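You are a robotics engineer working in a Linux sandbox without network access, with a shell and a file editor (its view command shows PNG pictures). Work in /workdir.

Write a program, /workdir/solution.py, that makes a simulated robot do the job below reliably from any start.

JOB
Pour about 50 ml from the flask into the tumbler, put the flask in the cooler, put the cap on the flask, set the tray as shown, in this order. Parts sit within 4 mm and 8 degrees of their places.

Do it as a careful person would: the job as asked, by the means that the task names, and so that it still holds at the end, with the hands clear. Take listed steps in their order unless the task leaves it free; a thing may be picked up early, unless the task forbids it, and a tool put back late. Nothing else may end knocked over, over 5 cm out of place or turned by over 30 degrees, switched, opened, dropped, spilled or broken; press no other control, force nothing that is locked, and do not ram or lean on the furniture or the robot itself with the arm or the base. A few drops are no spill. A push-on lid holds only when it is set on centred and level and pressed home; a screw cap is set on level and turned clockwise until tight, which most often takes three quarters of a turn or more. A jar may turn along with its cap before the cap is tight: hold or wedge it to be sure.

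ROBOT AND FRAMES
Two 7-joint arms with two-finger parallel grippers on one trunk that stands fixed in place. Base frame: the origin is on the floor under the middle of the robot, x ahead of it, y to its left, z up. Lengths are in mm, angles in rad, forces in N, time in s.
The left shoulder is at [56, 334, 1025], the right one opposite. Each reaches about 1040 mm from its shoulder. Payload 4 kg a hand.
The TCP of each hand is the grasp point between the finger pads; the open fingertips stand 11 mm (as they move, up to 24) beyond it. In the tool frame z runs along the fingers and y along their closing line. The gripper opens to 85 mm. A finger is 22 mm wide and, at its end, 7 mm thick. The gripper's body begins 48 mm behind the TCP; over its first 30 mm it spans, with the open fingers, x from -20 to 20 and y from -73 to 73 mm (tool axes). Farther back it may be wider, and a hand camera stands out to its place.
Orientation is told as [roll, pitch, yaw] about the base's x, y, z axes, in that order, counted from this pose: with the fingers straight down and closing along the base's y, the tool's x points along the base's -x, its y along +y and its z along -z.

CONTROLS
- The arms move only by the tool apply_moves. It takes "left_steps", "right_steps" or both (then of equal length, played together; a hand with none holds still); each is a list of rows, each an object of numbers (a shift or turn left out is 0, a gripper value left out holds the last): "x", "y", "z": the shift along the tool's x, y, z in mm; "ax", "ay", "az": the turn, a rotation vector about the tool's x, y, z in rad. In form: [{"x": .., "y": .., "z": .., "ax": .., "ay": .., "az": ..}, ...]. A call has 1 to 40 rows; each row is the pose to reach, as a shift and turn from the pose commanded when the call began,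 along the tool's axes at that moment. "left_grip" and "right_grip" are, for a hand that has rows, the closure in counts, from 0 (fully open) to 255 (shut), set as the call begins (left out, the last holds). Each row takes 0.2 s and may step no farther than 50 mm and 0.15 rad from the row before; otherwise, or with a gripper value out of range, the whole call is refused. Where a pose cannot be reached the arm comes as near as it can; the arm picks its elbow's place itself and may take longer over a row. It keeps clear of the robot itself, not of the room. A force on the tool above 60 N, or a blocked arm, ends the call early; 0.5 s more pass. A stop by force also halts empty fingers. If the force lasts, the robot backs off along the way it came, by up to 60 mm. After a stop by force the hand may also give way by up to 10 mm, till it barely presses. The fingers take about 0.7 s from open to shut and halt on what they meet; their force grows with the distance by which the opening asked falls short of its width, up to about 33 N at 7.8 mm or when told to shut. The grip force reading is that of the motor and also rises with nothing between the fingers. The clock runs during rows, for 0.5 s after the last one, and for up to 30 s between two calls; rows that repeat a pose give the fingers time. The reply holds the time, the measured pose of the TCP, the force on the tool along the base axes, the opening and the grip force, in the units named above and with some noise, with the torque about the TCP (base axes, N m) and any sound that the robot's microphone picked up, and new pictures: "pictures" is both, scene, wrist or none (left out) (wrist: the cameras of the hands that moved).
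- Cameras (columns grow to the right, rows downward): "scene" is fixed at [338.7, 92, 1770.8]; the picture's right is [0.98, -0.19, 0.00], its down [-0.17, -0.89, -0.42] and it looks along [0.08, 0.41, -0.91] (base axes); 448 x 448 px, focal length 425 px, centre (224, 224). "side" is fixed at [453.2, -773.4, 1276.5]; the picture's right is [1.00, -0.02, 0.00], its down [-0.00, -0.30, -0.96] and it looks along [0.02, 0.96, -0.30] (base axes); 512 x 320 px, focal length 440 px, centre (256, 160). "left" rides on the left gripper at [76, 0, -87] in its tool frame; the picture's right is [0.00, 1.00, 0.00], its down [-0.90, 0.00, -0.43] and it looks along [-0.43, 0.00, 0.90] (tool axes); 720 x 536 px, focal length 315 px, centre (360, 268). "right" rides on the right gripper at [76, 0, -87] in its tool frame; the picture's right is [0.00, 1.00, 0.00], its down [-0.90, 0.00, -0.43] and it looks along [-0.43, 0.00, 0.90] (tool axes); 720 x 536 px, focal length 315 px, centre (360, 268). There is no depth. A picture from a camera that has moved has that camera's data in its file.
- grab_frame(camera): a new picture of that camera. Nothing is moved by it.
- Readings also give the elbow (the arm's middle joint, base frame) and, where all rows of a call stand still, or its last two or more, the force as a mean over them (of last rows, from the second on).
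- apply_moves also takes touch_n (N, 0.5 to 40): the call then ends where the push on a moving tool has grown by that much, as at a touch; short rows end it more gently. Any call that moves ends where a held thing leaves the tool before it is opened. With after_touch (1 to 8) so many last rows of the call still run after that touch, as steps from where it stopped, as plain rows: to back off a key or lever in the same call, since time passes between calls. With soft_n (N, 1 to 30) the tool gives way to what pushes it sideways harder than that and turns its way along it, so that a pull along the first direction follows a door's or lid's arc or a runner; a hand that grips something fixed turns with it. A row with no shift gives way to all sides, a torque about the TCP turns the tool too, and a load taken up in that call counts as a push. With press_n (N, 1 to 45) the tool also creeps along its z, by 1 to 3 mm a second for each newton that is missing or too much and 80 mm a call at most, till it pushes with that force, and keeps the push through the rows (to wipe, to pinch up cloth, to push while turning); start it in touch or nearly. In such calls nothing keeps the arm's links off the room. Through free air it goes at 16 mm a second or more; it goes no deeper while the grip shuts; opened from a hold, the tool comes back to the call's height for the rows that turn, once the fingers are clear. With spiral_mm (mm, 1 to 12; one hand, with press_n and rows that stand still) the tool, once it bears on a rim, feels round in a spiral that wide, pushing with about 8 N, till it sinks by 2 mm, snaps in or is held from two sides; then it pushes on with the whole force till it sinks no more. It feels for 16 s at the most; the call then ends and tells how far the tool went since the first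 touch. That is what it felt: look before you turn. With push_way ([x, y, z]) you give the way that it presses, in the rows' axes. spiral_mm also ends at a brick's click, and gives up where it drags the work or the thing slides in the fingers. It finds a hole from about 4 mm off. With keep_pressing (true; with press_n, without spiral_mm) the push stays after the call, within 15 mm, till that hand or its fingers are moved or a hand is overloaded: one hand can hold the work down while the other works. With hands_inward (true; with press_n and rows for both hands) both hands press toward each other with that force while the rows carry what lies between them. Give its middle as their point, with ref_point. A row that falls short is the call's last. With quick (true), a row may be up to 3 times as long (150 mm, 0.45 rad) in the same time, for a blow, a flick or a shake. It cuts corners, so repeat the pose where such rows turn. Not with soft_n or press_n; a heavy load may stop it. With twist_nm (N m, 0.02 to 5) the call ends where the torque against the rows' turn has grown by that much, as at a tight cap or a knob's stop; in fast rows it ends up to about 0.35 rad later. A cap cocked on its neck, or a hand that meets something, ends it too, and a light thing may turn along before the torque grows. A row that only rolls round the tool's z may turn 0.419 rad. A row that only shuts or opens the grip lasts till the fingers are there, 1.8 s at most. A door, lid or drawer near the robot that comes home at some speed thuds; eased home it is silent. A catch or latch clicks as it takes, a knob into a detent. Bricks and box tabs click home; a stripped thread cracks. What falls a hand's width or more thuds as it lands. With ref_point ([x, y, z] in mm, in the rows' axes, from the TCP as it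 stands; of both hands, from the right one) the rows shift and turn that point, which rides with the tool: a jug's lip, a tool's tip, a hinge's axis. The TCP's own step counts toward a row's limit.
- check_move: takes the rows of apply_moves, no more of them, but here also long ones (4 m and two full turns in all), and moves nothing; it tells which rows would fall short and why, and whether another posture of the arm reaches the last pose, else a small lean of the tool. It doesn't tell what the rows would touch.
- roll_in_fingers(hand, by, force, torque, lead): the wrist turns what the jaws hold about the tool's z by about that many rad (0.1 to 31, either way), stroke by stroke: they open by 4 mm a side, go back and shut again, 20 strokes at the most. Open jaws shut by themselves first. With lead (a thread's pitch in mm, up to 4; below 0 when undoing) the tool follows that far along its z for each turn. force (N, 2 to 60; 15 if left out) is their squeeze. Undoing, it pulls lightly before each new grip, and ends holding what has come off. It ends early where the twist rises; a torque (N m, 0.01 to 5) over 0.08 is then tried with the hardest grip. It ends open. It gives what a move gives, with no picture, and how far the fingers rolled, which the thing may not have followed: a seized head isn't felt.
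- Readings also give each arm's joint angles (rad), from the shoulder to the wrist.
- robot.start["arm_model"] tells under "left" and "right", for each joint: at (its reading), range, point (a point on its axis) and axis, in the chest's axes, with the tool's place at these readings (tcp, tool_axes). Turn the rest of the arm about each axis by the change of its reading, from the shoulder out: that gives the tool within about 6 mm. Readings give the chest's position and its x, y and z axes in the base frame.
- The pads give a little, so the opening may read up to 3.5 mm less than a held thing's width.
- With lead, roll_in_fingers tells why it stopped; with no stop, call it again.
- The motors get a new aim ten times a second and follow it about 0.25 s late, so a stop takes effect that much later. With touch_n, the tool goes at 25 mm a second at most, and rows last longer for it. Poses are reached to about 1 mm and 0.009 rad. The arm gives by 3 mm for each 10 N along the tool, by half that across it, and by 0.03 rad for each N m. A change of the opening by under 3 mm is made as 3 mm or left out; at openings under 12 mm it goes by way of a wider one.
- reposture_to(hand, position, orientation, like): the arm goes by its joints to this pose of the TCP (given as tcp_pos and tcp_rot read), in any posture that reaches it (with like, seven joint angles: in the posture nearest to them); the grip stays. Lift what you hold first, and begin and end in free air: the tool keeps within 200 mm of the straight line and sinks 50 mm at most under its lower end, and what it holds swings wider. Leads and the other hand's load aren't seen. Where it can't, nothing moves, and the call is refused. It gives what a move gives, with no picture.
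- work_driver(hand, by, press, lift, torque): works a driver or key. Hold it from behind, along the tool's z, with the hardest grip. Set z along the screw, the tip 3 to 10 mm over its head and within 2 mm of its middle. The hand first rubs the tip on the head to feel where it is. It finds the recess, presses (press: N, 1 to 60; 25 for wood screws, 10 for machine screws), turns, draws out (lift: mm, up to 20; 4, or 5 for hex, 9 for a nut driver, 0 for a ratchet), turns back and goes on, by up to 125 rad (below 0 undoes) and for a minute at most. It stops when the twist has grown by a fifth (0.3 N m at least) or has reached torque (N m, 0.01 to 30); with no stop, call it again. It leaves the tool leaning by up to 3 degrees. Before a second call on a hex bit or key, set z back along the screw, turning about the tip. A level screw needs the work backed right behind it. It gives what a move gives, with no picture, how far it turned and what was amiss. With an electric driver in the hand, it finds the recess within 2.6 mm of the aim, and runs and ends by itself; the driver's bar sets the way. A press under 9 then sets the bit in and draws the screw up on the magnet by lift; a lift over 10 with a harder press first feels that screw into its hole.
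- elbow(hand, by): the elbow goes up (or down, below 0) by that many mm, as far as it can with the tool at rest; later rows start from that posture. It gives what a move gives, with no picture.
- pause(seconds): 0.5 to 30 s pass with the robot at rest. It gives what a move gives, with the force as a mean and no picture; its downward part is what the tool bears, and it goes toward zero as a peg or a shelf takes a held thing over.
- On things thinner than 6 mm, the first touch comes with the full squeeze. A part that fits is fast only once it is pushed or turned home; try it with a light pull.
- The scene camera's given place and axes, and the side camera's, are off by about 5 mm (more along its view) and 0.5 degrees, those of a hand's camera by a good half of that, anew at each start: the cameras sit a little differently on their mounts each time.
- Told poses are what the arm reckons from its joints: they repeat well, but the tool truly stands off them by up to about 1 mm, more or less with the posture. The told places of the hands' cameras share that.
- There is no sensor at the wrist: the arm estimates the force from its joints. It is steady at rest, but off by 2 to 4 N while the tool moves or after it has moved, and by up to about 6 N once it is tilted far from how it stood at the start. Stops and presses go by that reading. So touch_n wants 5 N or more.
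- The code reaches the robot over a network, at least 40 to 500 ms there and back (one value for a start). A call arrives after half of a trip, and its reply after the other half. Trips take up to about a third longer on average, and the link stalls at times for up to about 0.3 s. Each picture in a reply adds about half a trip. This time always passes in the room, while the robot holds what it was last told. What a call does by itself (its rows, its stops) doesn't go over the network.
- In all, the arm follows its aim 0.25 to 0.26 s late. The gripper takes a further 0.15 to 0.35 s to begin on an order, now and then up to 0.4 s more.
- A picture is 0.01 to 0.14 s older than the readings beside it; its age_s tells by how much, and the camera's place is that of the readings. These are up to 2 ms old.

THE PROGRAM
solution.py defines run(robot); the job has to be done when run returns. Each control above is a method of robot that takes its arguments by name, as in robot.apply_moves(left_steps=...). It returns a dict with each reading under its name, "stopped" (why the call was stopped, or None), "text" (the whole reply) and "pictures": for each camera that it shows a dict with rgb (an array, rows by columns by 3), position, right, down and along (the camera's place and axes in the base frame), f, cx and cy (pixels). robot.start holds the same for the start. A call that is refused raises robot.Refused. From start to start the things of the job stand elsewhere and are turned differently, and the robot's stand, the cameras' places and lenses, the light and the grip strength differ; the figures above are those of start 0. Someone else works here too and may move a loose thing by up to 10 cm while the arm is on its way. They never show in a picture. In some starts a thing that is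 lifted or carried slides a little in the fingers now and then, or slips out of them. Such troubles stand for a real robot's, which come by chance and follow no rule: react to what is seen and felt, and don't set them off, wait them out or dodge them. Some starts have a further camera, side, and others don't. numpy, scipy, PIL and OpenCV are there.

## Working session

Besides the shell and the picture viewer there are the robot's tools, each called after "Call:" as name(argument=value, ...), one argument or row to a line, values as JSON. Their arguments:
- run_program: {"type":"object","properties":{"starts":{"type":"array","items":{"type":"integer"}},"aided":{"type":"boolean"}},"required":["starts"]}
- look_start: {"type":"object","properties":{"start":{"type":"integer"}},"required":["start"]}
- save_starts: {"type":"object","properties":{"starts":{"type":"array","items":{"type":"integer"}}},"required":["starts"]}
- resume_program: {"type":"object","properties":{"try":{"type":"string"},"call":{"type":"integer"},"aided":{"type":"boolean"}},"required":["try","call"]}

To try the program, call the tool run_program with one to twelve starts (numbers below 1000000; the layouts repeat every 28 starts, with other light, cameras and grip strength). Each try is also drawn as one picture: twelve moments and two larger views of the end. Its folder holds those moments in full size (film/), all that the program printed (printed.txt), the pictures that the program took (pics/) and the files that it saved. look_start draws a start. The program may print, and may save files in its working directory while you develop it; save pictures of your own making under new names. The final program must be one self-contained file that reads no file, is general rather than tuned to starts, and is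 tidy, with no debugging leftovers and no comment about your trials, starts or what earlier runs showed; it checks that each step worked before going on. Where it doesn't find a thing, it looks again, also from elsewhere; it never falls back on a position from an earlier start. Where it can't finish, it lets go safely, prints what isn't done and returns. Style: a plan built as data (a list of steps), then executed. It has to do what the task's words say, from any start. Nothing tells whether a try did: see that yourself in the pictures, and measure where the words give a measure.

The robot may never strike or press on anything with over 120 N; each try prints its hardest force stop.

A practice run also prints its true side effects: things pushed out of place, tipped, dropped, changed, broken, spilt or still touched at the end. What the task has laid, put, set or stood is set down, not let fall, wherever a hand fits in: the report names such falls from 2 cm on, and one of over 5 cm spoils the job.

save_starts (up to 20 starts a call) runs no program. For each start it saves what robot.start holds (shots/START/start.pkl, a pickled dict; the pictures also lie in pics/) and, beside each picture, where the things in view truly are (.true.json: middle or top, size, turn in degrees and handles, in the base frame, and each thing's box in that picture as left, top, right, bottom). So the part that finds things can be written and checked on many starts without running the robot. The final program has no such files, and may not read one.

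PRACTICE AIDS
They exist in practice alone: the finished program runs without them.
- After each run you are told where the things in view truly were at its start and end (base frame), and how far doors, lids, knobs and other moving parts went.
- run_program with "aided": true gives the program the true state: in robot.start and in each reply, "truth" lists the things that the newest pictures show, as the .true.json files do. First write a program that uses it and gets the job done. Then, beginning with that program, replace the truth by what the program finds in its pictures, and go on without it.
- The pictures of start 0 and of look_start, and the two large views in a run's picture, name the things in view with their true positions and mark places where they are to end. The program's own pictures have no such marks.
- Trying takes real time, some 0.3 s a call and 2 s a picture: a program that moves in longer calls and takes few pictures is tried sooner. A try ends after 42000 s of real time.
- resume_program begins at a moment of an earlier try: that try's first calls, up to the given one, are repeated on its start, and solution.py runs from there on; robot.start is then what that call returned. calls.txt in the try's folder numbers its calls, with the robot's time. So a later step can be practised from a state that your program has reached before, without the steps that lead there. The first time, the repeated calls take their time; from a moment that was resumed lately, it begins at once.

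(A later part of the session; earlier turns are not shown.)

```bash
cd /workdir; cat src/f_scene.py
```

```text
# ---------------------------------------------------------------- keeping track of the things

# What stands on the table besides the block, the easiest to tell first.
LOOSE = ("cup", "pot", "cap", "lid", "saucer", "saucer", "tumbler", "flask", "picks")
# What stands in the block, and where.
IN_BLOCK = (("handle", (-18, 0, 5)), ("stirrer", (22, -24, 5)), ("stirrer", (22, 24, 5)))


def stands(body):
    """Whether a loose thing is upright on the table or in the block."""
    return tilt_of(body.pose) < 0.07 and body.pos[2] < TABLE + (7 if body.kind in dict(IN_BLOCK) else 2.5)


class Scene:
    """Where everything is, and the looking that keeps this true."""

    def __init__(self, robot):
        self.robot = robot
        state = dict(robot.start, sounds="")
        self.arms = [Arm(robot, state, name) for name in ("left", "right")]
        self.workers = self.arms
        self.tray = self.table = self.leaflet = self.room = None
        self.loose, self.seated = [], {}
        self.level = self.juice = 0.0
        self.source = None

    @property
    def ahead(self):
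        """The heading from the tray's near side to its far side."""
        return yaw_of(self.tray.pose) + np.pi / 2

    def things(self, *without):
        bodies = [self.tray, self.leaflet, *self.loose, *self.seated.values()]
        return [body for body in bodies if body and body not in without]

    def nearest(self, kind):
        """The loose thing of that kind that is nearest to the tray."""
        if not any(body.kind == kind for body in self.loose):
            self.find_fallen(kind, self.tray.pos)
        return min((body for body in self.loose if body.kind == kind), key=lambda body: gap(body.pose, self.tray.pose))

    def arm_for(self, spot):
        return min(self.workers, key=lambda arm: np.linalg.norm(arm.shoulder - spot))

    def obstacles(self, *without):
        return self.things(*without) + [self.room]

    def go(self, arm, goal, opening=None, then=()):
        """Take the hand, and what it holds, to the goal on a clear way, such that it can go on through `then`."""
        for other in self.arms:
            if other is not arm and gap(other.pose, other.home) > 20:
                self.rest(other)
        if arm.wound and not arm.held:
            self.rest(arm)
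        self.travel(arm, goal, opening, then)

    def travel(self, arm, goal, opening=None, then=()):
        arm.lift_elbow()
        points = arm.bulk(max(arm.opening, opening or 0), arm.held)
        routes = arm.routes(goal, points, self.obstacles(), apply(self.tray.pose, (0, -150, 0)))
        legs = next((legs for legs in routes if arm.can_follow([*sum(legs, []), goal, *then])), None)
        if legs is None:
            arm.shunned += [goal, *then]
            raise NoWay("there is no clear way for the hand")
        pace = (30.0, 0.1, 2) if arm.held else (45.0, 0.13, 1)
        reply = arm.follow(legs, *pace, opening=opening)
        if reply["stopped"] or stride(arm.pose, goal, 8, 0.04) > 1:
            raise Trouble(f"the hand did not arrive ({reply['stopped'] or 'out of reach'})")

    def rest(self, arm):
        """Raise an empty hand till its way home is clear, and take it there."""
        for _ in range(6):
            poses = [arm.pose_at(joints) for joints in arm.way_home(0.05)]
            if arm.pose[2, 3] > TABLE + 200 and clearance(poses, arm.bulk(), self.obstacles(), 40) >= 40:
                with contextlib.suppress(Trouble):
                    return arm.go_home()
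            else:
                higher = raised(arm.aim, max(60, TABLE + 210 - arm.aim[2, 3]))
                self.travel(arm, arm.within_reach(shifted(higher, -30 * self.tray.pose[:3, 1])))
        raise Trouble("there is no clear way home for the hand")

    def holder(self):
        return next((arm for arm in self.arms if arm.held), None)

    def look(self, spot, distance, heading=None, arms=None, slant=0.2):
        """A picture of the spot from about that far, and not from where the hand is now; only with empty hands."""
        if self.holder():
            raise Trouble("there is no looking round with a thing in the hand")
        choices = [(cost + gap(arm.pose, pose) / 1500 + 3 * (gap(arm.pose, pose) < 45), arm, pose)
                   for arm in arms or self.workers for cost, pose in arm.vantages(spot, distance, heading, slant)]
        free = (choice for choice in sorted(choices, key=first)
                if clearance(choice[2:], choice[1].bulk(85), self.obstacles()) >= 14)
        for _, arm, pose in itertools.islice(free, 6):
            with contextlib.suppress(NoWay):
                self.go(arm, pose, 85.0)
                return arm.view()
        raise Trouble("there is no free place to look from")

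    def look_round(self, spot, distance):
        """Pictures of the spot from above and from three sides."""
        arm = self.arm_for(spot)
        own = np.arctan2(*(spot - arm.shoulder)[1::-1])
        return [self.look(spot, distance, own + turn, [arm], slant)
                for turn, slant in ((0, 0.0), (1.4, 0.9), (0, 0.9), (-1.4, 0.9))]

    def look_aside(self, arm):
        """Pictures of the table beside the tray, on each side that this arm is the nearest to."""
        return [self.look(apply(self.tray.pose, (side * 310, y, 0)), 360, self.ahead + side * turn, [arm])
                for side in (1, -1) if arm is self.arm_for(apply(self.tray.pose, (side * 300, 0, 0)))
                for y, turn in ((-50, 0.6), (130, -0.6))]

    def overviews(self):
        """Yield sets of pictures of the room: those of the start, while they are fresh, and then from lookouts."""
        if self.tray is None:
            yield [self.robot.start["pictures"][name] for name in ("scene", "left", "right")]
        for inward, arm in itertools.product((0.6, 0.0, 1.2), self.arms):
            leaning = turned(arm.home, arm.home[:3, 1] * 0.35, arm.home[:3, 3] + UP * arm.length)
            arm.move(arm.within_reach(turned(leaning, -UP * inward * np.sign(arm.shoulder[1]), arm.shoulder)), 40)
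            pictures = [arm.call("grab_frame", camera=name)["pictures"][name] for name in ("scene", arm.name)]
            arm.move(arm.home, 40)
            yield pictures

    def spot_tray(self):
        """Take the arms home, and find the tray roughly."""
        for arm in sorted(self.arms, key=lambda arm: gap(arm.pose, arm.home)):
            arm.go_home()
        for pictures in self.overviews():
            merit, tray = max((rough_tray(View(picture, Camera())) for picture in pictures), key=first)
            if merit > 1.25:
                return tray
        raise Trouble("the tray is not to be seen")

    def survey(self):
        """Find the tray, calibrate the hands' cameras on it, and find the rest."""
        for arm in self.arms if self.tray else ():
            self.rest(arm)
            arm.camera = Camera()
        self.tray, self.leaflet, self.loose = self.spot_tray(), None, []
        self.room = make("unexplored", self.tray.pose)
        reach = {arm: np.linalg.norm((arm.shoulder - self.tray.pos)[:2]) for arm in self.arms}
        self.workers = [arm for arm in self.arms if reach[arm] <= max(800, min(reach.values()))]
        views = []
        for arm in self.workers:
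            own = np.arctan2(*(self.tray.pos - arm.shoulder)[1::-1])
            views += [self.look(self.tray.pos, 320, own + turn, [arm]) for turn in (1.3, 0, -1.3)]
            views += self.look_aside(arm)
        learn_grey(views, apply(self.tray.pose, [(side * x, y, 0) for side in (1, -1)
                                                 for x in range(180, 401, 20) for y in range(-120, 101, 20)]))
        rough = search("tray", views, self.tray.pose, (40, 40), np.linspace(-0.09, 0.09, 13))[0][1]
        self.tray, backing = calibrate(rough, views)
        if backing < 0.6:
            raise Trouble("the tray does not look as it should")
        turns = np.linspace(-0.28, 0.28, 29)
        self.table = search("table", views, self.tray.pose @ upright(0, 50, 0), (90, 90), turns)[0][1]
        leaflet = search("leaflet", views, self.tray.pose @ upright(0, 140, 0), (130, 70), turns)[0][1]
        self.leaflet = fit(leaflet, views, (4, 4, 0, 0, 0, 0.03), [self.tray], reach=8.0)[0]
        block = self.find("block", views)
        self.loose += [make(kind, block.pose @ upright(*place)) for kind, place in IN_BLOCK]
        for kind in LOOSE:
            self.find(kind, views)
        self.room = make("neighbours", self.table.pose)

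    def recognise(self, kind, views, middle, half):
        """Enter the thing among the loose ones if the views show it."""
        found = candidates("juice" if kind == "flask" else kind, views, middle, half, self.things())
        if not found or found[0][1] < 0.33 or found[0][0] + 2 * found[0][1] < 1.35:
            return None
        body = found[0][2]
        if kind == "flask":
            self.level = body.pos[2] - TABLE
            body = filled_flask(raised(body.pose, -self.level), self.level)
        self.loose.append(body)
        return body

    def find(self, kind, views=(), near=None):
        """Search the views, then new ones from round the place given, then new ones of the whole table."""
        whole = self.table.pose, (445, 210)
        stations = [(apply(self.table.pose, (x, y, 0)), whole)
                    for x, y in ((330, -110), (330, 110), (0, -150), (-330, -110), (-330, 110))]
        if near is not None:
            stations.insert(0, (near, (upright(*near[:2], TABLE), (130, 130))))
        body = views and self.recognise(kind, views, *whole)
        for spot, region in stations:
            if not body:
                views = [self.look(spot, 330, yaw_of(self.table.pose) + np.pi / 2 + turn) for turn in (0.9, 0, -0.9)]
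                body = self.recognise(kind, views, *region)
        if not body:
            raise Trouble(f"the {kind} is not to be seen")
        return body

    def find_perched(self, kind, near):
        """The vessel, if it stands about that place on the tray or on a saucer, maybe on a rim."""
        if (np.abs(unapply(self.tray.pose, near)[:2]) > (145, 90)).any():
            return None
        views = self.look_round(near + UP * 50, 280)
        poses = [upright(*near + by, yaw_of(self.tray.pose))
                 for by in itertools.product((-10, 0, 10), (-10, 0, 10), (FLOOR, FLOOR + 12))]
        body, backing = max((fit(make(kind, pose), views, (5, 5, 2, 0.08, 0.08, 0.05), self.things(),
                                 pivot=apply(pose, (0, 0, 60)), reach=8.0) for pose in poses), key=second)
        if backing < 0.55:
            return None
        self.loose.append(body)
        return body

    def find_fallen(self, kind, near):
        """Look for a thing that may lie any way round: about that place, and then all over the table."""
        if kind not in HUES:
            below = np.array([*near[:2], TABLE])
            return self.find_perched(kind, below) or self.find(kind, near=below)
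        spots = [apply(self.table.pose, (x, y, 0)) for x in (-345, -115, 115, 345) for y in (-110, 80)]
        for spot in [near, *sorted(spots, key=lambda spot: np.linalg.norm(spot - near))]:
            views = self.look_round(np.array([*spot[:2], TABLE + 40]), 350)
            merit, rough = fallen(kind, views, spot, self.table, self.things())
            if merit > 0.55:
                self.loose.append(rough)
                views = views[::2] + self.look_round(rough.middle, 260)
                self.loose.remove(rough)
                merit, body = fallen(kind, views, rough.middle, self.table, self.things())
                if merit > 0.72:
                    self.loose.append(body)
                    return body
        raise Trouble(f"the {kind} is not to be seen")

    def move_tray(self, pose):
        change = pose @ inverse(self.tray.pose)
        for body in (self.tray, *self.seated.values()):
            body.pose = change @ body.pose

    def refit_tray(self, view, *others):
        """Correct the tray's place, and that of all that sits on it, by a close picture."""
        others = [*self.things(self.tray), *others]
        if len(Trace(view, self.tray, others, 1)) < 40:
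            return None
        for reach in (2.5, 9.0):
            sigma = (0.6 * reach, 0.6 * reach, 0.5, 0, 0, 0.0005 * reach ** 2)
            tray, backing = fit(self.tray, [view], sigma, others, reach=reach)
            if backing > 0.5:
                return self.move_tray(tray.pose)
        raise Trouble("the tray is not seen where it was")

    def confirm(self, body, views, reach=4.0, least=0.38):
        """Correct a resting thing's place by close pictures; tells whether it is there."""
        turn = {"flask": 0.05, "handle": 0.02, "block": 0.02}.get(body.kind, 0)
        tilt = {"stirrer": 0.02, "handle": 0.01}.get(body.kind, 0)
        sigma, pivot = (2.5, 2.5, 0.4, tilt, tilt, turn), body.pos
        if tilt_of(body.pose) > 0.1:
            sigma, pivot = (1.0, 1.0, 0.4, 0.003, 0.003, 0.015), body.middle
        found, backing = fit(body, views, sigma, self.things(body), pivot=pivot, reach=reach)
        if backing > least:
            body.pose = found.pose
        return backing > least

    def find_again(self, body):
        """Look for a loose thing that is no longer where it was; what stood in the block is sought with the block."""
        block = self.nearest("block")
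        group = [other for other in self.loose if gap(other.pose, block.pose) < 40 and stands(other)]
        if body in group:
            self.loose = [other for other in self.loose if other not in group]
            change = self.find("block", near=block.pos).pose @ inverse(block.pose)
            for other in group:
                other.pose = change @ other.pose
            self.loose += [other for other in group if other is not block]
            if body is block or self.confirm(body, [self.look(body.middle, 300, slant=0.6)], least=0.3):
                return
        self.loose.remove(body)
        if stands(body) and body not in group:
            self.find(body.kind, near=body.pos)
        else:
            self.find_fallen(body.kind, body.middle)

    def review(self):
        """Look over the tray and the loose things, and find anew those that have been moved or have fallen."""
        views = [self.look(self.tray.pos, 400, self.ahead + turn) for turn in (0.8, 0, -0.8)]
        if support([Trace(view, self.tray, self.things(self.tray), 3) for view in views]) < 0.5:
            rough = search("tray", views, self.tray.pose, (120, 120), np.linspace(-0.6, 0.6, 41))[0][1]
            tray, backing = fit(rough, views, (6, 6, 0, 0, 0, 0.04), reach=12.0)
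            if backing > 0.4:
                self.move_tray(tray.pose)
        views += [view for arm in self.workers for view in self.look_aside(arm)]
        for body in list(self.loose):
            chosen = best_views(body, views, self.things(body), 2)
            if body in self.loose and not self.confirm(body, chosen, least=0.33 if stands(body) else 0.6):
                self.find_again(body)
```

```bash
cd /workdir; cat src/g_job.py
```

```text
# ---------------------------------------------------------------- handling the things

class Put(NamedTuple):
    """A thing goes to `at` on the tray, on an earlier step's thing or on the table.

    It passes a rim that high with that much play. One that then stands `proud` of its place is pressed home.
    """
    name: str
    kind: str
    on: str
    at: tuple
    rim: float
    play: float
    proud: float = 0.0

    @property
    def approach(self):
        """How high above its place the thing arrives; on the way to the table it clears whatever is low."""
        return 85.0 if self.on == "table" else self.rim + SLIDE + 6


class Pinch(NamedTuple):
    """A place on a thing, above and beside its foot, where it is that wide and runs along that axis of its own."""
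    height: float
    width: float
    aside: float = 0.0
    axis: int = 2


class Grip(NamedTuple):
    """How a kind of thing is held: its width, and how high above its foot the fingertips are.

    One that lies on its side is held by one of its pinches.
    The hand arrives higher by `hover` where a taller thing stands in the same block.
    """
    width: float
    tip: float
    pinches: tuple = ()
    leans: tuple = (0.0, 0.2, 0.35, 0.5, 0.7, 0.9, 1.1)
    rolls: tuple = (0.0,)
    faces: int = 0
    hover: float = 0.0


BAR_PINCHES = tuple(Pinch(165, 20.6, aside, 1) for aside in (0, -28, 28))
LEG_PINCHES = tuple(Pinch(height, 9.4, aside) for height in (115, 60) for aside in (-LEG, LEG))
GRIPS = {"flask": Grip(50.0, 56.5, (), (0.785, 0.65, 0.92), faces=4),
         "cap": Grip(36.8, 4.0, (Pinch(11, 36.8), Pinch(6, 36.8))),
         "saucer": Grip(57.4, 7.0, (Pinch(12, 57.4), Pinch(5, 57.4))),
         "cup": Grip(53.5, 48.0),
         "tumbler": Grip(53.2, 48.0),
         "pot": Grip(57.0, 14.0, (Pinch(26, 57.0),)),
         "lid": Grip(17.2, 15.0, (Pinch(25, 17.2), Pinch(10, 57.2))),
         "picks": Grip(27.0, 20.0, (Pinch(30, 27.0),)),
         "stirrer": Grip(12.2, 87.0, (Pinch(97, 12.2), Pinch(72, 6.5), Pinch(55, 6.5)), hover=65.0),
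         "handle": Grip(20.6, 154.0, BAR_PINCHES + LEG_PINCHES, (0.0, 0.2, 0.35), (-0.3, 0.3), 2)}
# Where a thing is tried while it lands on its seat's rim, in units of the seat's play.
PROBES = [side * radius * np.array([np.cos(a), np.sin(a), 0])
          for radius, count in ((0, 1), (1.1, 3), (0, 1), (2.2, 4), (3.4, 1), (0, 1))
          for a in np.arange(count) * np.pi / count for side in (1, -1)]
# How far a held thing may have slid down unseen.
SLIDE = 15.0
# For a thing that sits well: the least support of its lines, and how far it may seem to stand aside and to lean.
LEEWAY = {"picks": (0.55, 3.5, 0.1), "stirrer": (0.3, 7.0, 0.15), "flask": (0.3, 7.0, 0.15)}


def headroom(body):
    """How far the hand has to back off from its grasp to be clear of the thing."""
    return body.height - GRIPS[body.kind].tip + 14


def fits(held, opening):
    """Whether shut fingers stand as far apart as they do on that thing."""
    return abs(opening - held.span + 1.5) < min(4, held.span / 2)


def headings(kind, pose):
    faces = GRIPS[kind].faces
    return yaw_of(pose) + np.pi / 2 + np.arange(faces or 24) * 2 * np.pi / (faces or 24)


def grasp_pose(kind, pose, heading, lean, roll):
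    grip, base = GRIPS[kind], pose @ upright(0, 0, 0, -yaw_of(pose))
    if kind == "handle":
        hand = base @ hand_pose((0, 0, 165), heading, 0.0, roll) @ frame(rot=(0, lean, 0))
        return hand @ frame((0, 0, 165 - grip.tip - fingertip(grip.width)))
    height = grip.tip + fingertip(grip.width) * np.cos(lean) + 11 * np.sin(lean)
    return base @ hand_pose((0, 0, height), heading, lean)


def grasps(body):
    """Yield (cost, width, poses of the hand) for the ways to hold a thing: from its top, or across it as it lies."""
    grip, tilt = GRIPS[body.kind], tilt_of(body.pose)
    for lean, roll in itertools.product(grip.leans, grip.rolls) if tilt < 1.0 else ():
        yield (1.2 * abs(lean - grip.leans[0]), grip.width,
               [grasp_pose(body.kind, body.pose, heading, lean, roll) for heading in headings(body.kind, body.pose)])
    for pinch in grip.pinches if tilt > 0.3 else ():
        spot, axis = apply(body.pose, (0, pinch.aside, pinch.height)), body.pose[:3, pinch.axis]
        along = np.arctan2(axis[1], axis[0])
        sides = [[along], [along + np.pi]] if axis[2] > -0.98 else [headings(body.kind, body.pose)]
        odd = abs(pinch.width - grip.width) / 10 + abs(pinch.aside) / 50
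        for inset, lean, roll, side in itertools.product((9, 6, 3.5, 2.2), np.arange(-5, 6) * 0.17, (0, 0.2, -0.2),
                                                         sides):
            back = frame((np.sign(lean) * (11 - inset), 0, inset - fingertip(pinch.width)))
            yield (odd + (9 - inset) / 6 + abs(roll), pinch.width,
                   [turned(hand_pose(spot, heading, lean), axis * roll, spot) @ back for heading in side])


def by_leg(held):
    """Whether this is the handle, held by a leg: that serves to lay it elsewhere, but not to seat it."""
    return held.kind == "handle" and held.span < GRIPS["handle"].width


def gripped(body, hand, width):
    """The body in the tool frame, once the pads have centred it and lie flat on it."""
    pose = inverse(hand) @ (upright(*body.pos, heading_of(hand)) if body.kind == "flask" else body.pose)
    held = Body(body.kind, body.parts, pose, width)
    if not by_leg(held):
        pinch = apply(pose, (0, 0, GRIPS[body.kind].tip + 11))
        if body.kind == "handle":
            pose = turned(pose, np.cross(pose[:3, 1], unit(pose[:3, 1] * (1, 0, 1))), pinch)
        held.pose = shifted(pose, (0, -pinch[1], 0))
    return held


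def seating_pose(held, place, heading):
    """The hand's pose, about that way round, that stands the held thing upright on the place."""
    yaw = heading - heading_of(inverse(held.pose))
    faces = GRIPS[held.kind].faces
    if faces:
        yaw = yaw_of(place) + np.round((yaw - yaw_of(place)) * faces / (2 * np.pi)) * 2 * np.pi / faces
    return upright(*place[:3, 3], yaw) @ inverse(held.pose)


def hidden_share(points, pose, bodies):
    """How much of the points the bodies hide from the hand's camera."""
    return np.any([body.hides(points, apply(pose, CAMERA), 2.0) for body in bodies], axis=0).mean()


class Handler(Scene):
    """Picking up, setting down and pressing home."""

    def ranked(self, arm, options, points, obstacles, sights):
        """Yield the options, each a list of poses, as (cost, poses): least strain, crowding and hiding first."""
        waiting = sorted(((max(map(arm.strain, poses)) + 0.1 * abs(arm.twist(poses[0])), poses) for poses in options),
                         key=first)
        costed = []
        for effort, poses in [option for option in waiting if option[0] < np.inf] + [(99.0, None)]:
            costed.sort(key=first)
            while costed and costed[0][0] <= effort:
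                yield costed.pop(0)
            if poses and clearance(poses, points, ()) > 0.5:
                shaft = [raised(poses[0], height) for height in range(50, 180, 25)]
                cost = effort + crowding(poses + shaft, points, obstacles)
                if cost < np.inf:
                    costed.append((cost + 2 * sum(hidden_share(sights, pose, obstacles) for pose in poses[:2]), poses))

    def cheapest(self, *arguments):
        return next(self.ranked(*arguments), (np.inf, None))

    def plan_seating(self, arm, held, step, *without):
        if by_leg(held):
            return np.inf, None
        place = self.place(step)
        poses = (seating_pose(held, place, heading) for heading in headings(held.kind, place))
        options = [[raised(pose, step.rim + 5), pose, raised(pose, step.approach + 14)] for pose in poses]
        return self.cheapest(arm, options, arm.bulk(held.span + 8), self.obstacles(*without),
                             apply(raised(place, step.rim + 3), held.skin(20.0)))

    def plan_laying(self, arm, held, spots, *without):
        """The cost of the best way to lay the held thing down on one of the spots, and the hand's poses.

        It goes on its side; a flat one goes nearer to upright if it can, from where it settles on its foot.
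        """
        for least, most in [(0.0, 1.0), (1.4, 1.6)] if held.height < 40 else [(1.4, 1.6)]:
            options = []
            for heading, lean in itertools.product(np.arange(12) * np.pi / 6, np.arange(-0.8, 1.1, 0.14)):
                body = held.at(hand_pose((0, 0, 0), heading, lean) @ held.pose)
                if least <= tilt_of(body.pose) < most:
                    foot = (*body.middle[:2], apply(body.pose, body.skin())[:, 2].min())
                    options += [[hand_pose(spot - foot + UP * up, heading, lean) for up in (1, 60)] for spot in spots]
            cost, poses = self.cheapest(arm, options, arm.bulk(held.span + 8, held), self.obstacles(*without), spots)
            if poses:
                return cost + least, poses
        return np.inf, None

    def plan_grasp(self, body, later_cost):
        """The arm, width, grasp and pose above it that best suit both the taking and what follows, if any."""
        rise, best = headroom(body) + GRIPS[body.kind].hover * stands(body), (np.inf, None)
        for (cost, width, poses), arm in itertools.product(sorted(grasps(body), key=first), self.workers):
            if cost < best[0]:
                points = arm.bulk(width + 12)
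                options = [[pose, raised(pose, rise), raised(pose, rise / 2)] for pose in poses]
                options = [way for way in options if stands(body) or clearance(way, points, [body], table=False) > 1]
                taking, poses = self.cheapest(arm, options, points, self.obstacles(body),
                                              apply(body.pose, body.skin(20.0)))
                cost += taking
            if cost < best[0]:
                best = min(best, (cost + later_cost(arm, gripped(body, poses[0], width)), (arm, width, *poses[:2])),
                           key=first)
        return best[1]

    def check_hold(self, arm):
        if not fits(arm.held, arm.opening):
            raise Trouble(f"the {arm.held.kind} is not in the fingers")

    def watch(self, arm, over_tray=False):
        """A picture, and by it where the held thing sits in the fingers now."""
        self.check_hold(arm)
        view = arm.view()
        hand = view.hand.pose
        body = arm.held.at(hand @ arm.held.pose)
        if over_tray:
            self.refit_tray(view, body)
        tip = GRIPS[body.kind].tip
        pinch = apply(body.pose, (0, 0, min(tip + 15, (tip + body.height) / 2)))
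        across = unit(np.cross(hand[:3, 1], body.pose[:3, 2]))
        axes = np.c_[across, np.cross(body.pose[:3, 2], across), body.pose[:3, 2]]
        if body.kind == "flask":
            body = track_flask(body, view, axes, pinch)
        else:
            body = track(body, view, axes, pinch, hand @ arm.taken, arm.doubt)
        arm.held.pose = inverse(hand) @ body.pose
        return view

    def take(self, kind, later_cost):
        """Pick up the loose thing of that kind that is nearest to the tray; gives the arm."""
        for attempt in range(5):
            body, least = self.nearest(kind), 0.38 - 0.05 * attempt
            plan = self.plan_grasp(body, functools.partial(later_cost, body))
            if not plan:
                raise Trouble(f"no hand can get at the {kind}")
            (arm, width, grasp, above), planned = plan, body.pose
            self.go(arm, above, width + 12, [grasp])
            if not self.confirm(body, [arm.view()], 8.0, least):
                self.find_again(body)
            elif gap(planned, body.pose) < 4:
                grasp = body.pose @ inverse(planned) @ grasp
                arm.move(raised(grasp, above[2, 3] - grasp[2, 3]))
                if arm.move(grasp, 5.0, touch_n=8) and self.close_on(arm, body, width, least):
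                    return arm
                arm.rise(above[2, 3] - arm.aim[2, 3])
                if not stands(body):
                    self.find_again(body)
        raise Trouble(f"the {kind} could not be grasped")

    def close_on(self, arm, body, width, least):
        """Grip the thing if it is still between the fingers, and lift it clear."""
        expected = body.pose
        seen = body.kind == "flask" or self.confirm(body, [arm.view()], least=least)
        if not seen or gap(expected, body.pose) >= 3:
            return False
        held = gripped(body, arm.pose, width)
        arm.grip(0.0)
        if not fits(held, arm.opening):
            arm.grip(width + 12)
            return False
        self.loose.remove(body)
        arm.held, arm.taken, arm.pickup, arm.doubt = held, held.pose, arm.pose, 1.0 if stands(body) else 2.5
        self.source = body.pose if stands(body) else self.source
        low = clearance([raised(body.pose, 18)], body.skin(), self.things()) > 8
        arm.rise(18 if low else 45, 8.0)
        self.watch(arm)
        return True

    def place(self, step):
        base = {"tray": self.tray, "table": self.table, **self.seated}[step.on]
        return upright(*base.pos, yaw_of(base.pose)) @ upright(*step.at)

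    def standing_off(self, arm, step):
        """How far the held thing's foot is above its place."""
        return apply(arm.pose, arm.held.pos)[2] - self.place(step)[2, 3]

    def seat(self, arm, step):
        """Lower the held thing into its seat; where it lands on the rim, look again and try a little aside."""
        poses = self.plan_seating(arm, arm.held, step)[1]
        if poses is None:
            raise Trouble(f"the {step.kind} cannot be brought to its place")
        heading = heading_of(poses[0])

        def over(height, probe=(0, 0, 0)):
            aside = apply(upright(0, 0, 0, heading), probe) * step.play
            return raised(seating_pose(arm.held, shifted(self.place(step), aside), heading), height)

        self.go(arm, over(step.approach), then=[over(0)])
        self.watch(arm, step.on != "table")
        arm.move(over(self.standing_off(arm, step)), 5.0)
        if not arm.move(over(step.rim + 4), 3.0, touch_n=6):
            arm.rise(5, 5.0)
        highest = step.rim
        well_in = 0.7 * min(step.rim, 27) if step.rim > 10 and not step.proud else 0.0
        for probe in PROBES:
            self.watch(arm, step.on != "table")
            arm.move(over(self.standing_off(arm, step), probe), 5.0)
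            arm.state["sounds"] = ""
            arm.move(over(-8.0, probe), 1.5, touch_n=6)
            height = self.standing_off(arm, step)
            if height > step.proud + 2 and not -4 < height - highest < 2:
                arm.move(over(-8.0, probe), 1.5, touch_n=11)
            self.watch(arm)
            height = self.standing_off(arm, step)
            highest = np.clip(height, highest, step.rim + 8)
            if height < max(highest - step.rim + min(step.proud + 3, (step.proud + step.rim) / 2), well_in):
                return
            arm.rise(max(highest - height, min(step.rim, SLIDE)) + 3, 5.0)
        raise Trouble(f"the {step.kind} does not go into its seat")

    def release(self, arm):
        """Let go and rise clear; gives the thing as it was left."""
        held, arm.held = arm.held, None
        body = held.at(arm.pose @ held.pose)
        arm.grip(held.span + 8)
        away = UP if abs(arm.aim[2, 1]) < 0.5 else -arm.aim[:3, 2]
        arm.move(shifted(arm.aim, away * headroom(body)))
        return body

    def fetch(self, step):
        """The arm that holds the step's thing, after picking it up if need be."""
        def later_cost(body, arm, held):
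            return self.plan_seating(arm, held, step, body)[0]

        if self.holder():
            return self.holder()
        body = self.nearest(step.kind)
        if tilt_of(body.pose) > 1.0 and not self.plan_grasp(body, functools.partial(later_cost, body)):
            self.lay_anew(body)
        return self.take(step.kind, later_cost)

    def lay_anew(self, body):
        """Lay a thing on its side on a free spot; for one that is upside down or so hemmed in that no hold suits."""
        disc = Body("room", [Prism(0, 10, np.ptp(body.skin(), axis=0).max() / 2)], upright(*body.middle))
        spots = np.array([spot[:3, 3] for _, spot in sorted(self.free_spots(disc), key=first)[:24:4]])
        arm = self.take(body.kind, lambda body, arm, held: self.plan_laying(arm, held, spots, body)[0])
        poses = self.plan_laying(arm, arm.held, spots)[1]
        if poses is None:
            raise Trouble(f"the {body.kind} cannot be turned")
        self.go(arm, poses[1], then=poses[:1])
        arm.move(raised(poses[0], 10), 8.0)
        arm.move(raised(poses[0], -12), 1.5, touch_n=6)
        body = self.release(arm)
        arm.rise(45)
        self.find_fallen(body.kind, body.middle)

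    def put(self, step):
        if step.name not in self.seated:
            arm = self.fetch(step)
            self.seat(arm, step)
            body = self.release(arm)
            self.seated[step.name] = body.at(upright(*self.place(step)[:3, 3] + UP * step.proud, yaw_of(body.pose)))
        body = self.seated[step.name]
        arm = min(self.workers, key=lambda arm: gap(arm.pose, body.pose))
        if not (self.press(arm, step) if step.proud else self.inspect(arm, step)):
            self.loose.append(self.seated.pop(step.name))
            raise Trouble(f"the {step.kind} does not sit in its place")

    def inspect(self, arm, step):
        """Whether the step's thing sits straight in its place; if one picture cannot tell, two more are taken."""
        body, views = self.seated[step.name], [arm.view()]
        least, limit, lean = LEEWAY.get(body.kind, (0.55, 3.5, 0.055))
        self.refit_tray(views[0])
        for turns in ((), (0.9, -0.9)):
            views += [self.look(body.middle, 230, self.ahead + turn, slant=0.6) for turn in turns]
            self.confirm(body, views, least=min(least, 0.5))
            found, backing = fit(body, views, (2.5, 2.5, 1.5, 0.08, 0.08, 0), self.things(body),
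                                 pivot=body.middle, reach=6.0)
            if backing > least:
                break
        off = np.linalg.norm(found.middle - body.at(self.place(step)).middle)
        if backing > least and off < limit and tilt_of(found.pose) < lean:
            return True
        body.pose = found.pose
        return False

    def set_aside(self, kind, pose):
        """Stand a thing of that kind at a pose off the tray."""
        at = inverse(self.table.pose) @ pose
        step = Put("", kind, "table", (*at[:3, 3], yaw_of(at)), 27 if kind in ("stirrer", "handle") else 6, 0.8)
        arm = self.fetch(step)
        self.seat(arm, step)
        body = self.release(arm)
        self.loose.append(body.at(upright(*body.pos, yaw_of(body.pose))))

    def lay_back(self, arm):
        """Lower the held thing to where it was taken, as it lay there, and let go."""
        self.go(arm, raised(arm.pickup, 45), then=[arm.pickup])
        arm.move(raised(arm.pickup, -3), 3.0, touch_n=6)
        arm.shunned.append(arm.pickup)
        self.loose.append(self.release(arm))

    def free_spots(self, body):
        """(cost, pose) for the spots on the table where the body would stand clear of the other things."""
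        spots = [self.table.pose @ upright(x, y, 0) for x in range(-400, 401, 25) for y in range(-175, 131, 25)]
        rooms = [clearance([raised(spot, 3)], body.skin(), self.things(body), 40, False) for spot in spots]
        return [(1 - room / 40 + gap(spot, body.pose) / 1000, spot) for room, spot in zip(rooms, spots) if room > 15]

    def press(self, arm, step):
        """Press the thing down with the tips of the shut fingers, harder each time; tells whether it snapped home.

        A thing that is not met at its height lies askew or elsewhere, and is not pressed.
        """
        body = self.seated[step.name]
        top = apply(body.pose, (0, 0, body.height))
        for lean in (0.0, 0.15, 0.3, 0.45, 0.6):
            tip = frame((10 if lean else 0, 0, -fingertip(0)))
            options = [[hand_pose(top + UP * height, heading, lean) @ tip for height in (0, 12)]
                       for heading in heading_of(arm.pose) + np.arange(24) * np.pi / 12]
            cost, poses = self.cheapest(arm, options, arm.bulk(0), self.obstacles(body), top[None])
            if cost < 0.7 + lean:
                break
        if poses is None:
            raise Trouble(f"the {step.kind} cannot be pressed")
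        arm.grip(0.0)
        self.go(arm, poses[1], then=poses[:1])
        met = not arm.move(raised(poses[0], -14), 2.0, touch_n=6) and -7 < arm.pose[2, 3] - poses[0][2, 3] < 2
        for force in (15, 25, 35, 45) if met else ():
            arm.play([arm.aim] * 8, press_n=force, push_way=(-UP @ arm.aim[:3, :3]).tolist())
            if "snap" in arm.state["sounds"] or gap(arm.pose, poses[0]) > 11:
                break
        arm.rise(40, 10.0)
        arm.grip(60.0)
        home = "snap" in arm.state["sounds"]
        if home:
            body.pose[2, 3] = self.place(step)[2, 3]
        return home

    def empty_hand(self):
        """Stand a held thing where it stood or on a free spot, or else lay it back; find one that has slipped out."""
        arm = self.holder()
        free = [] if arm.held.kind in dict(IN_BLOCK) else sorted(self.free_spots(arm.held.at(self.source)), key=first)
        for spot in [self.source, self.source] + [spot for _, spot in free[:12:3]]:
            if not fits(arm.held, arm.opening):
                lost, arm.held = arm.held, None
                arm.grip(0.0)
                arm.rise(60)
                return self.find_fallen(lost.kind, arm.pose[:3, 3])
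            with contextlib.suppress(Trouble):
                self.set_aside(arm.held.kind, spot)
            if not arm.held:
                return None
        return self.lay_back(arm)

    def recover(self):
        """After a trouble: empty the hand, and see where everything is now."""
        if self.holder():
            self.empty_hand()
        self.review()

    def withdraw(self):
        """Stand down what is held, and take the empty hands away."""
            if self.holder():
                self.empty_hand()
        for arm in self.arms:
            if arm.held:
                print(f"The {arm.held.kind} stays in the {arm.name} hand: it could not be stood down safely.")
            elif gap(arm.pose, arm.home) > 20:
                    self.rest(arm)
```

```bash
cd /workdir; cat src/h_pour.py src/z_plan.py; for f in t_dbg.py t_run.py t_say.py t_drop.py t_drop2.py; do echo "#### $f"; cat $f; done
```

```text
# ---------------------------------------------------------------- pouring

LIP = np.array([12.5, 0.0, 138.0])
RIM = 68.0
FLASK_INSIDE = [Prism(3, 90, 7.5, half=(16, 16)), Prism(90, 116, 25, 12.5), Prism(116, 138, 12.5)]
TUMBLER_INSIDE = Prism(8, RIM, 21.35, 25.07)
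LOOKING = 0.25
AWKWARD = 1.6
TILTS = (LOOKING, 0.55, 0.9, 1.1, 1.3, 1.5, 1.68)


@functools.cache
def flask_cells():
    """Points that fill the flask, one for each 8 cubic millimetres."""
    grid = np.mgrid[-23.5:24:1, -23:24:2, 4:138:4].reshape(3, -1).T
    return grid[np.min([part.distance(grid) for part in FLASK_INSIDE], axis=0) <= 0]


def brimming_tilt(ml):
    """The tilt at which that much juice reaches the flask's lip."""
    tilts = np.linspace(1.8, 0.9, 46)
    kept = [((LIP - flask_cells()) @ (-np.sin(tilt), 0, np.cos(tilt)) > 0).sum() * 0.008 for tilt in tilts]
    return np.interp(ml, kept, tilts)


def head_for(ml):
    """How many ml must stand above the lip for that many to run over it, as over a weir, in one dip."""
    return 7.8 + (ml + np.sqrt(ml ** 2 + 110 * ml)) / 2


def juice_in(tumbler, view):
    """The ml in the tumbler, from the height at which the edge of the juice shows through its mouth."""
    levels = np.arange(TUMBLER_INSIDE.z0, 54, 0.25)
    dark = np.clip((view.camera.grey - view.tones) @ (1, -1, 0), 0, 1.1).astype(np.float32)
    contrast = []
    for level in levels:
        rings = apply(tumbler.pose, [TUMBLER_INSIDE.ring(level, inset) for inset in (1.2, 0.5, -0.5, -1.2)])
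        edge = rings.mean(0)
        mouth = edge + (view.eye - edge) * (RIM - level) / (view.eye[2] - edge[:, 2:])
        seen = np.linalg.norm((mouth - tumbler.pos)[:, :2], axis=1) < 23
        change = (0.5, 0.5, -0.5, -0.5) @ view.sample(dark, view.project(rings))
        contrast.append(change[seen].sum() / (seen.sum() + 4))
    level = levels[np.argmax(contrast)]
    area = np.pi * TUMBLER_INSIDE.radius((level + levels[0]) / 2) ** 2
    return area * (level - levels[0]) / 1000 if max(contrast) > 0.2 else 0.0


def pouring_pose(held, tumbler, heading, floor, tilt):
    """The hand's pose that tilts the flask toward the tumbler.

    Near upright the flask is high and well back, where the camera looks into the tumbler. Then its lip
    comes over the tumbler, as low as it can while its foot stays `floor` above the table.
    """
    floor = np.interp(tilt, (LOOKING, 1.1), (85, floor))
    height = max(RIM + 9, floor + LIP[2] * np.cos(tilt) + (25 - LIP[0]) * np.sin(tilt))
    back = np.interp(tilt, (LOOKING, 0.9), (95, 5))
    lip = upright(*tumbler.pos, heading) @ frame((-back, 0, height), (0, tilt, 0))
    return lip @ frame(-LIP) @ inverse(held.pose)


class Job(Handler):
    """The handling, and the pouring."""

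    def plan_pouring(self, arm, held, spot, *without):
        """The cost of the best way to pour into the tumbler at that pose, and the hand's poses at TILTS."""
        tumbler = make("tumbler", spot)
        options = [[pouring_pose(held, tumbler, heading, floor, tilt) for tilt in TILTS]
                   for heading in np.arange(24) * np.pi / 12 for floor in (22, 45)]
        obstacles = self.obstacles(self.nearest("tumbler"), *without) + [tumbler]
        return self.cheapest(arm, options, arm.bulk(50, held), obstacles, tumbler.pos[None] + UP * RIM)

    def take_flask(self, step):
        """Pick up the flask; before that, stand the tumbler elsewhere if there is no good way to pour where it is."""
        def later_cost(flask, arm, held, most=np.inf):
            pouring = self.plan_pouring(arm, held, self.nearest("tumbler").pose, flask)[0]
            return self.plan_seating(arm, held, step.then, flask)[0] + pouring if pouring < most else np.inf

        flask, tumbler = self.nearest("flask"), self.nearest("tumbler")
        if not self.plan_grasp(flask, functools.partial(later_cost, flask, most=AWKWARD)):
            arm = self.arm_for(flask.pos)
            _, width, poses = next(grasps(flask))
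            held = gripped(flask, poses[0], width)
            _, spot = min([(0.0, tumbler.pose), *self.free_spots(tumbler)],
                          key=lambda option: option[0] + self.plan_pouring(arm, held, option[1], flask)[0])
            if spot is not tumbler.pose:
                self.set_aside("tumbler", spot)
        self.juice = self.gauge_flask()
        return self.take("flask", later_cost)

    def gauge_flask(self):
        """Measure from two sides how high the juice stands in the flask; gives its ml."""
        for aside in (0.0, 0.4, -0.4):
            flask = self.nearest("flask")
            arm, others = self.arm_for(flask.pos), self.things(flask)
            own = np.arctan2(*(flask.pos - arm.shoulder)[1::-1])
            views = [self.look(flask.pos + UP * 60, 250, own + aside + turn, [arm], 1.0) for turn in (0.9, -0.9)]
            tops = [make("juice", raised(flask.pose, level)) for level in (self.level, *range(30, 80, 8))]
            juice, backing = max((fit(top, views, (5, 5, 8, 0, 0, 0.08), others, reach=10.0) for top in tops),
                                 key=lambda found: sharpness(found[0], views, others))
            if backing > 0.33:
                self.level = juice.pos[2] - TABLE
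                self.loose[self.loose.index(flask)] = filled_flask(raised(juice.pose, -self.level), self.level)
                return 2.16 * (self.level - FLASK_INSIDE[0].z0)
            self.find_again(flask)
        raise Trouble("the juice in the flask is not to be seen")

    def aim_flask(self, arm, steady=0.0):
        """Bring the flask to the tumbler; gives the hand's pose for each tilt, and the ml in the tumbler.

        A tumbler that is seen less than `steady` from where it was has not moved, and the two places are averaged.
        """
        for _ in range(4):
            tumbler = self.nearest("tumbler")
            planned, poses = tumbler.pose, self.plan_pouring(arm, arm.held, tumbler.pose)[1]
            if poses is None:
                raise Trouble("there is no room to pour")
            self.go(arm, poses[0], then=poses[1:])
            view = self.watch(arm)
            if not self.confirm(tumbler, [view], 8.0, 0.45):
                break
            if gap(planned, tumbler.pose) < steady:
                tumbler.pose = shifted(planned, (tumbler.pos - planned[:3, 3]) / 3)
            if gap(planned, tumbler.pose) < 5:
                floor = round(apply(poses[3] @ arm.held.pose, (25, 0, 0))[2] - TABLE)
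                heading = heading_of(poses[0] @ arm.held.pose @ frame(rot=(np.pi, 0, 0)))
                return functools.partial(pouring_pose, arm.held, tumbler, heading, floor), juice_in(tumbler, view)
        raise Trouble("the tumbler is not seen where it was")

    def dip(self, arm, pose_at, brimming, steepest):
        """Tilt the flask past the brim, hold it for two seconds, and raise it briskly."""
        ready = min(1.3, brimming - 0.1)
        reply = arm.follow([[pose_at(tilt) for tilt in np.linspace(LOOKING, ready, 14)[1:]]], 15.0, 0.06)
        if not reply["stopped"] and stride(arm.pose, pose_at(ready), 4, 0.03) < 1:
            tilts = [*np.linspace(ready, steepest, 11)[1:], *[steepest] * 10, *np.linspace(steepest, 1.0, 10)[1:]]
            arm.play([pose_at(tilt) for tilt in tilts])
            ready = 1.0
        self.check_hold(arm)
        arm.follow([[pose_at(tilt) for tilt in np.linspace(ready, LOOKING, 10)[1:]]], 15.0, 0.06)

    def pour(self, step):
        """Pour in dips, the first well short of what is wanted, and measure the tumbler after each.

        What a dip gave corrects the estimate of the flask's juice, the more so the larger the dip was meant to be.
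        """
        arm = self.holder() or self.take_flask(step)
        pose_at, poured = self.aim_flask(arm)
        for _ in range(6):
            if poured > 0.93 * step.ml:
                break
            wanted = min(step.ml - poured, 0.65 * step.ml)
            self.dip(arm, pose_at, brimming_tilt(self.juice), brimming_tilt(self.juice - head_for(wanted)))
            before, (pose_at, poured) = poured, self.aim_flask(arm, 2.0)
            gone = max(0.0, poured - before)
            self.juice += np.clip(head_for(gone) - head_for(wanted), -28, 20) * wanted / (wanted + 5) - gone
        if poured < 0.86 * step.ml:
            raise Trouble(f"only {poured:.0f} ml have gone in")
        print(f"The tumbler holds about {poured:.0f} ml.")


# ---------------------------------------------------------------- the plan

class Survey(NamedTuple):
    """The tray, the table and all the things are found."""
    name: str


class Pour(NamedTuple):
    """That many ml go from the flask into the tumbler; the flask stays in the hand for the step `then`."""
    name: str
    ml: float
    then: Put


COOLING = Put("flask in the cooler", "flask", "tray", (*SEATS["cooler"], FLOOR), 32, 2.5)
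PLAN = [
    Survey("finding the things"),
    Pour("juice into the tumbler", 50.0, COOLING),
    COOLING,
    Put("cap on the flask", "cap", "flask in the cooler", (0, 0, 124.6), 14, 0.7, 3.5),
    Put("far saucer", "saucer", "tray", (*SEATS["far saucer"], FLOOR), 5, 1.1),
    Put("near saucer", "saucer", "tray", (*SEATS["near saucer"], FLOOR), 5, 1.1),
    Put("cup on the far saucer", "cup", "far saucer", (0, 0, 12), 4, 2.0),
    Put("tumbler on the near saucer", "tumbler", "near saucer", (0, 0, 12), 4, 2.0),
    Put("plum pot", "pot", "tray", (*SEATS["pot"], FLOOR), 5, 1.2),
    Put("lid on the pot", "lid", "plum pot", (0, 0, 31.0), 5.5, 0.7, 3.0),
    Put("toothpick pot", "picks", "tray", (*SEATS["picks"], FLOOR), 12, 0.8),
    Put("far stirrer", "stirrer", "tray", (*SEATS["far tube"], FLOOR), 28, 0.7),
    Put("near stirrer", "stirrer", "tray", (*SEATS["near tube"], FLOOR), 28, 0.7),
    Put("handle", "handle", "tray", (0, 0, FLOOR), 18, 0.7, 3.5),
]
ACTIONS = {Survey: lambda job, step: job.survey(), Pour: Job.pour, Put: Job.put}
ATTEMPTS = 6


def carry_out(job, step):
    """Do a step; after a trouble plan it another way, or start it afresh from what is seen."""
    afresh = False
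    for attempt in range(1, ATTEMPTS + 1):
        try:
            if afresh:
                job.recover()
            return ACTIONS[type(step)](job, step)
        except Exception as trouble:
            if attempt == ATTEMPTS:
                raise
            print(f"{step.name}: {trouble}; trying again")
            afresh = not isinstance(step, Survey) and (not isinstance(trouble, NoWay) or attempt % 2 == 0)


def run(robot):
    job, left = Job(robot), list(PLAN)
    try:
        while left:
            carry_out(job, left[0])
            del left[0]
    except Exception as trouble:
        print(f"Stopped: {trouble}. Not done: {', '.join(step.name for step in left)}.")
    job.withdraw()
#### t_dbg.py

import pickle,sys,traceback,time
np.set_printoptions(precision=1,suppress=True,linewidth=200)
LOG=[]; VIEWS=[]; JOB=[None]
_call=Arm.call
def call(self,control,**a):
    r=_call(self,control,**a)
    extra={k:v for k,v in r.items() if not k.startswith(('left','right','chest')) and k not in('text','pictures','truth','time_s') and v}
    tail=[l for l in r['text'].split('\n') if not l.startswith(('left','right','chest','time_s','truth'))]
    if control=='check_move': tail=[r['text']]
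    LOG.append(dict(aim=self.aim.copy(),steps=a.get(self.name+'_steps'),n=len(LOG),arm=self.name,control=control,opt={k:v for k,v in a.items() if 'steps' not in k},rows=len(a.get(self.name+'_steps',())),t=r.get('time_s'),pose=self.pose,open=self.opening,force=self.state[self.name+'_wrist_force'],q=self.joints,extra=extra,tail=tail,truth=r.get('truth'),by=[f.name for f in traceback.extract_stack()[-6:-1]]))
    return r
Arm.call=call
_view=Arm.view
def view(self):
    v=_view(self); j=JOB[0]
    VIEWS.append(dict(n=len(LOG)-1,png=cv2.imencode('.png',v.rgb)[1],told=v.told.copy(),f=v.f,centre=v.centre,side=self.name,hand=v.hand.pose,open=self.opening,mount=self.camera.mount,grey=self.camera.grey,level=j.level,table=j.table and j.table.pose,
      things=[(b.kind,b.pose.copy()) for b in j.things()],held=self.held and (self.held.kind,self.held.pose.copy()),by=[f.name for f in traceback.extract_stack()[-4:-1]]))
    v.n=len(VIEWS)-1
    return v
Arm.view=view
_fit=fit; FITS=[]
def fit(body,views,sigma,*a,**k):
    b,s=_fit(body,views,sigma,*a,**k)
    FITS.append(dict(kind=body.kind,views=[getattr(v,'n',-1) for v in views],before=body.pose.copy(),after=b.pose.copy(),s=s,sigma=sigma,by=traceback.extract_stack()[-2].name))
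    return b,s
def save(): pickle.dump(dict(log=LOG,views=VIEWS,fits=FITS),open('dbg.pkl','wb'))

_tr=dict(ACTIONS)
def _loud(f):
    def g(job,step):
        try: return f(job,step)
        except Trouble: raise
        except Exception: traceback.print_exc(limit=-3,file=sys.stdout); raise
    return g
for _k in _tr: ACTIONS[_k]=_loud(_tr[_k])
#### t_run.py
_run=run
_init=Job.__init__
def __init__(self,robot): _init(self,robot); JOB[0]=self
Job.__init__=__init__
_co=carry_out
def carry_out(job,step):
    n=len(LOG); _co(job,step); OUT.append('%s %d'%(step.name[:9],len(LOG)-n)+(' %.1f'%np.linalg.norm((job.seated[step.name].pos-job.place(step)[:3,3])[:2]) if step.name in job.seated else ''))
OUT=[]
def run(robot):
    try: _run(robot)
    finally: save(); print(' | '.join(OUT))
_ins=Handler.inspect
def inspect(self,arm,step):
    n=len(VIEWS); r=_ins(self,arm,step)
    if len(VIEWS)>n+1 or not r:
        F=[f for f in FITS if f['by']=='inspect' and f['views'][0]==n]; b=self.seated[step.name]
        print('  insp',step.name,r,n,['%.2f %.1f %.1f'%(f['s'],np.linalg.norm(b.at(f['after']).middle-b.at(self.place(step)).middle),np.degrees(tilt_of(f['after']))) for f in F])
    return r
Handler.inspect=inspect
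#### t_say.py

_ji=juice_in
def juice_in(t,v):
    m=_ji(t,v); OUT.append('ml%.0f'%m); return m
#### t_drop.py

DROP=('cap','saucer','lid','picks','stirrer','handle')
_follow=Arm.follow; DROPPED=set(); STEP=[None]; RNG=[None]
def follow(self,legs,step=45.,swing=.13,ease=1,**o):
    if self.held and self.held.kind in DROP and traceback.extract_stack()[-2].name=='travel' and STEP[0] not in DROPPED:
        DROPPED.add(STEP[0])
        RNG[0]=RNG[0] or np.random.default_rng(int(abs(self.aim[0,3])*1000))
        poses=[self.aim]
        for leg in legs: poses+=paced([poses[-1],*leg],step,swing,ease)+leg[-1:]
        poses=poses[1:]; k=min(int(RNG[0].integers(1,max(2,len(poses)-5))),30)
        self.play(poses[:k]); self.play(poses[k:k+3],self.opening+9); r=self.play([self.aim]*2,0.)
        return dict(r,stopped='drop %d'%len(LOG))
    return _follow(self,legs,step,swing,ease,**o)
Arm.follow=follow
_co2=carry_out
def carry_out(job,step):
    STEP[0]=step.name
    try: _co2(job,step)
    except Exception as e:
        print('FAILED',step.name,repr(e),len(LOG))
        if not isinstance(e,Trouble): traceback.print_exc(limit=-3)
        job.withdraw()
#### t_drop2.py

DROP=('stirrer','handle'); DROPPED.add('near stirrer')
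def follow(self,legs,step=45.,swing=.13,ease=1,**o):
    if self.held and self.held.kind in DROP and traceback.extract_stack()[-2].name=='travel' and STEP[0] not in DROPPED:
        DROPPED.add(STEP[0])
        RNG[0]=RNG[0] or np.random.default_rng(int(abs(self.aim[0,3])*1000))
        poses=[self.aim]
        for leg in legs: poses+=paced([poses[-1],*leg],step,swing,ease)+leg[-1:]
        poses=poses[1:]; k=min(int(RNG[0].integers(1,7)),len(poses)-4)
        self.play(poses[:k]); self.play(poses[k:k+3],self.opening+9); r=self.play([self.aim]*2,0.)
        return dict(r,stopped='drop %d'%len(LOG))
    return _follow(self,legs,step,swing,ease,**o)
Arm.follow=follow
```

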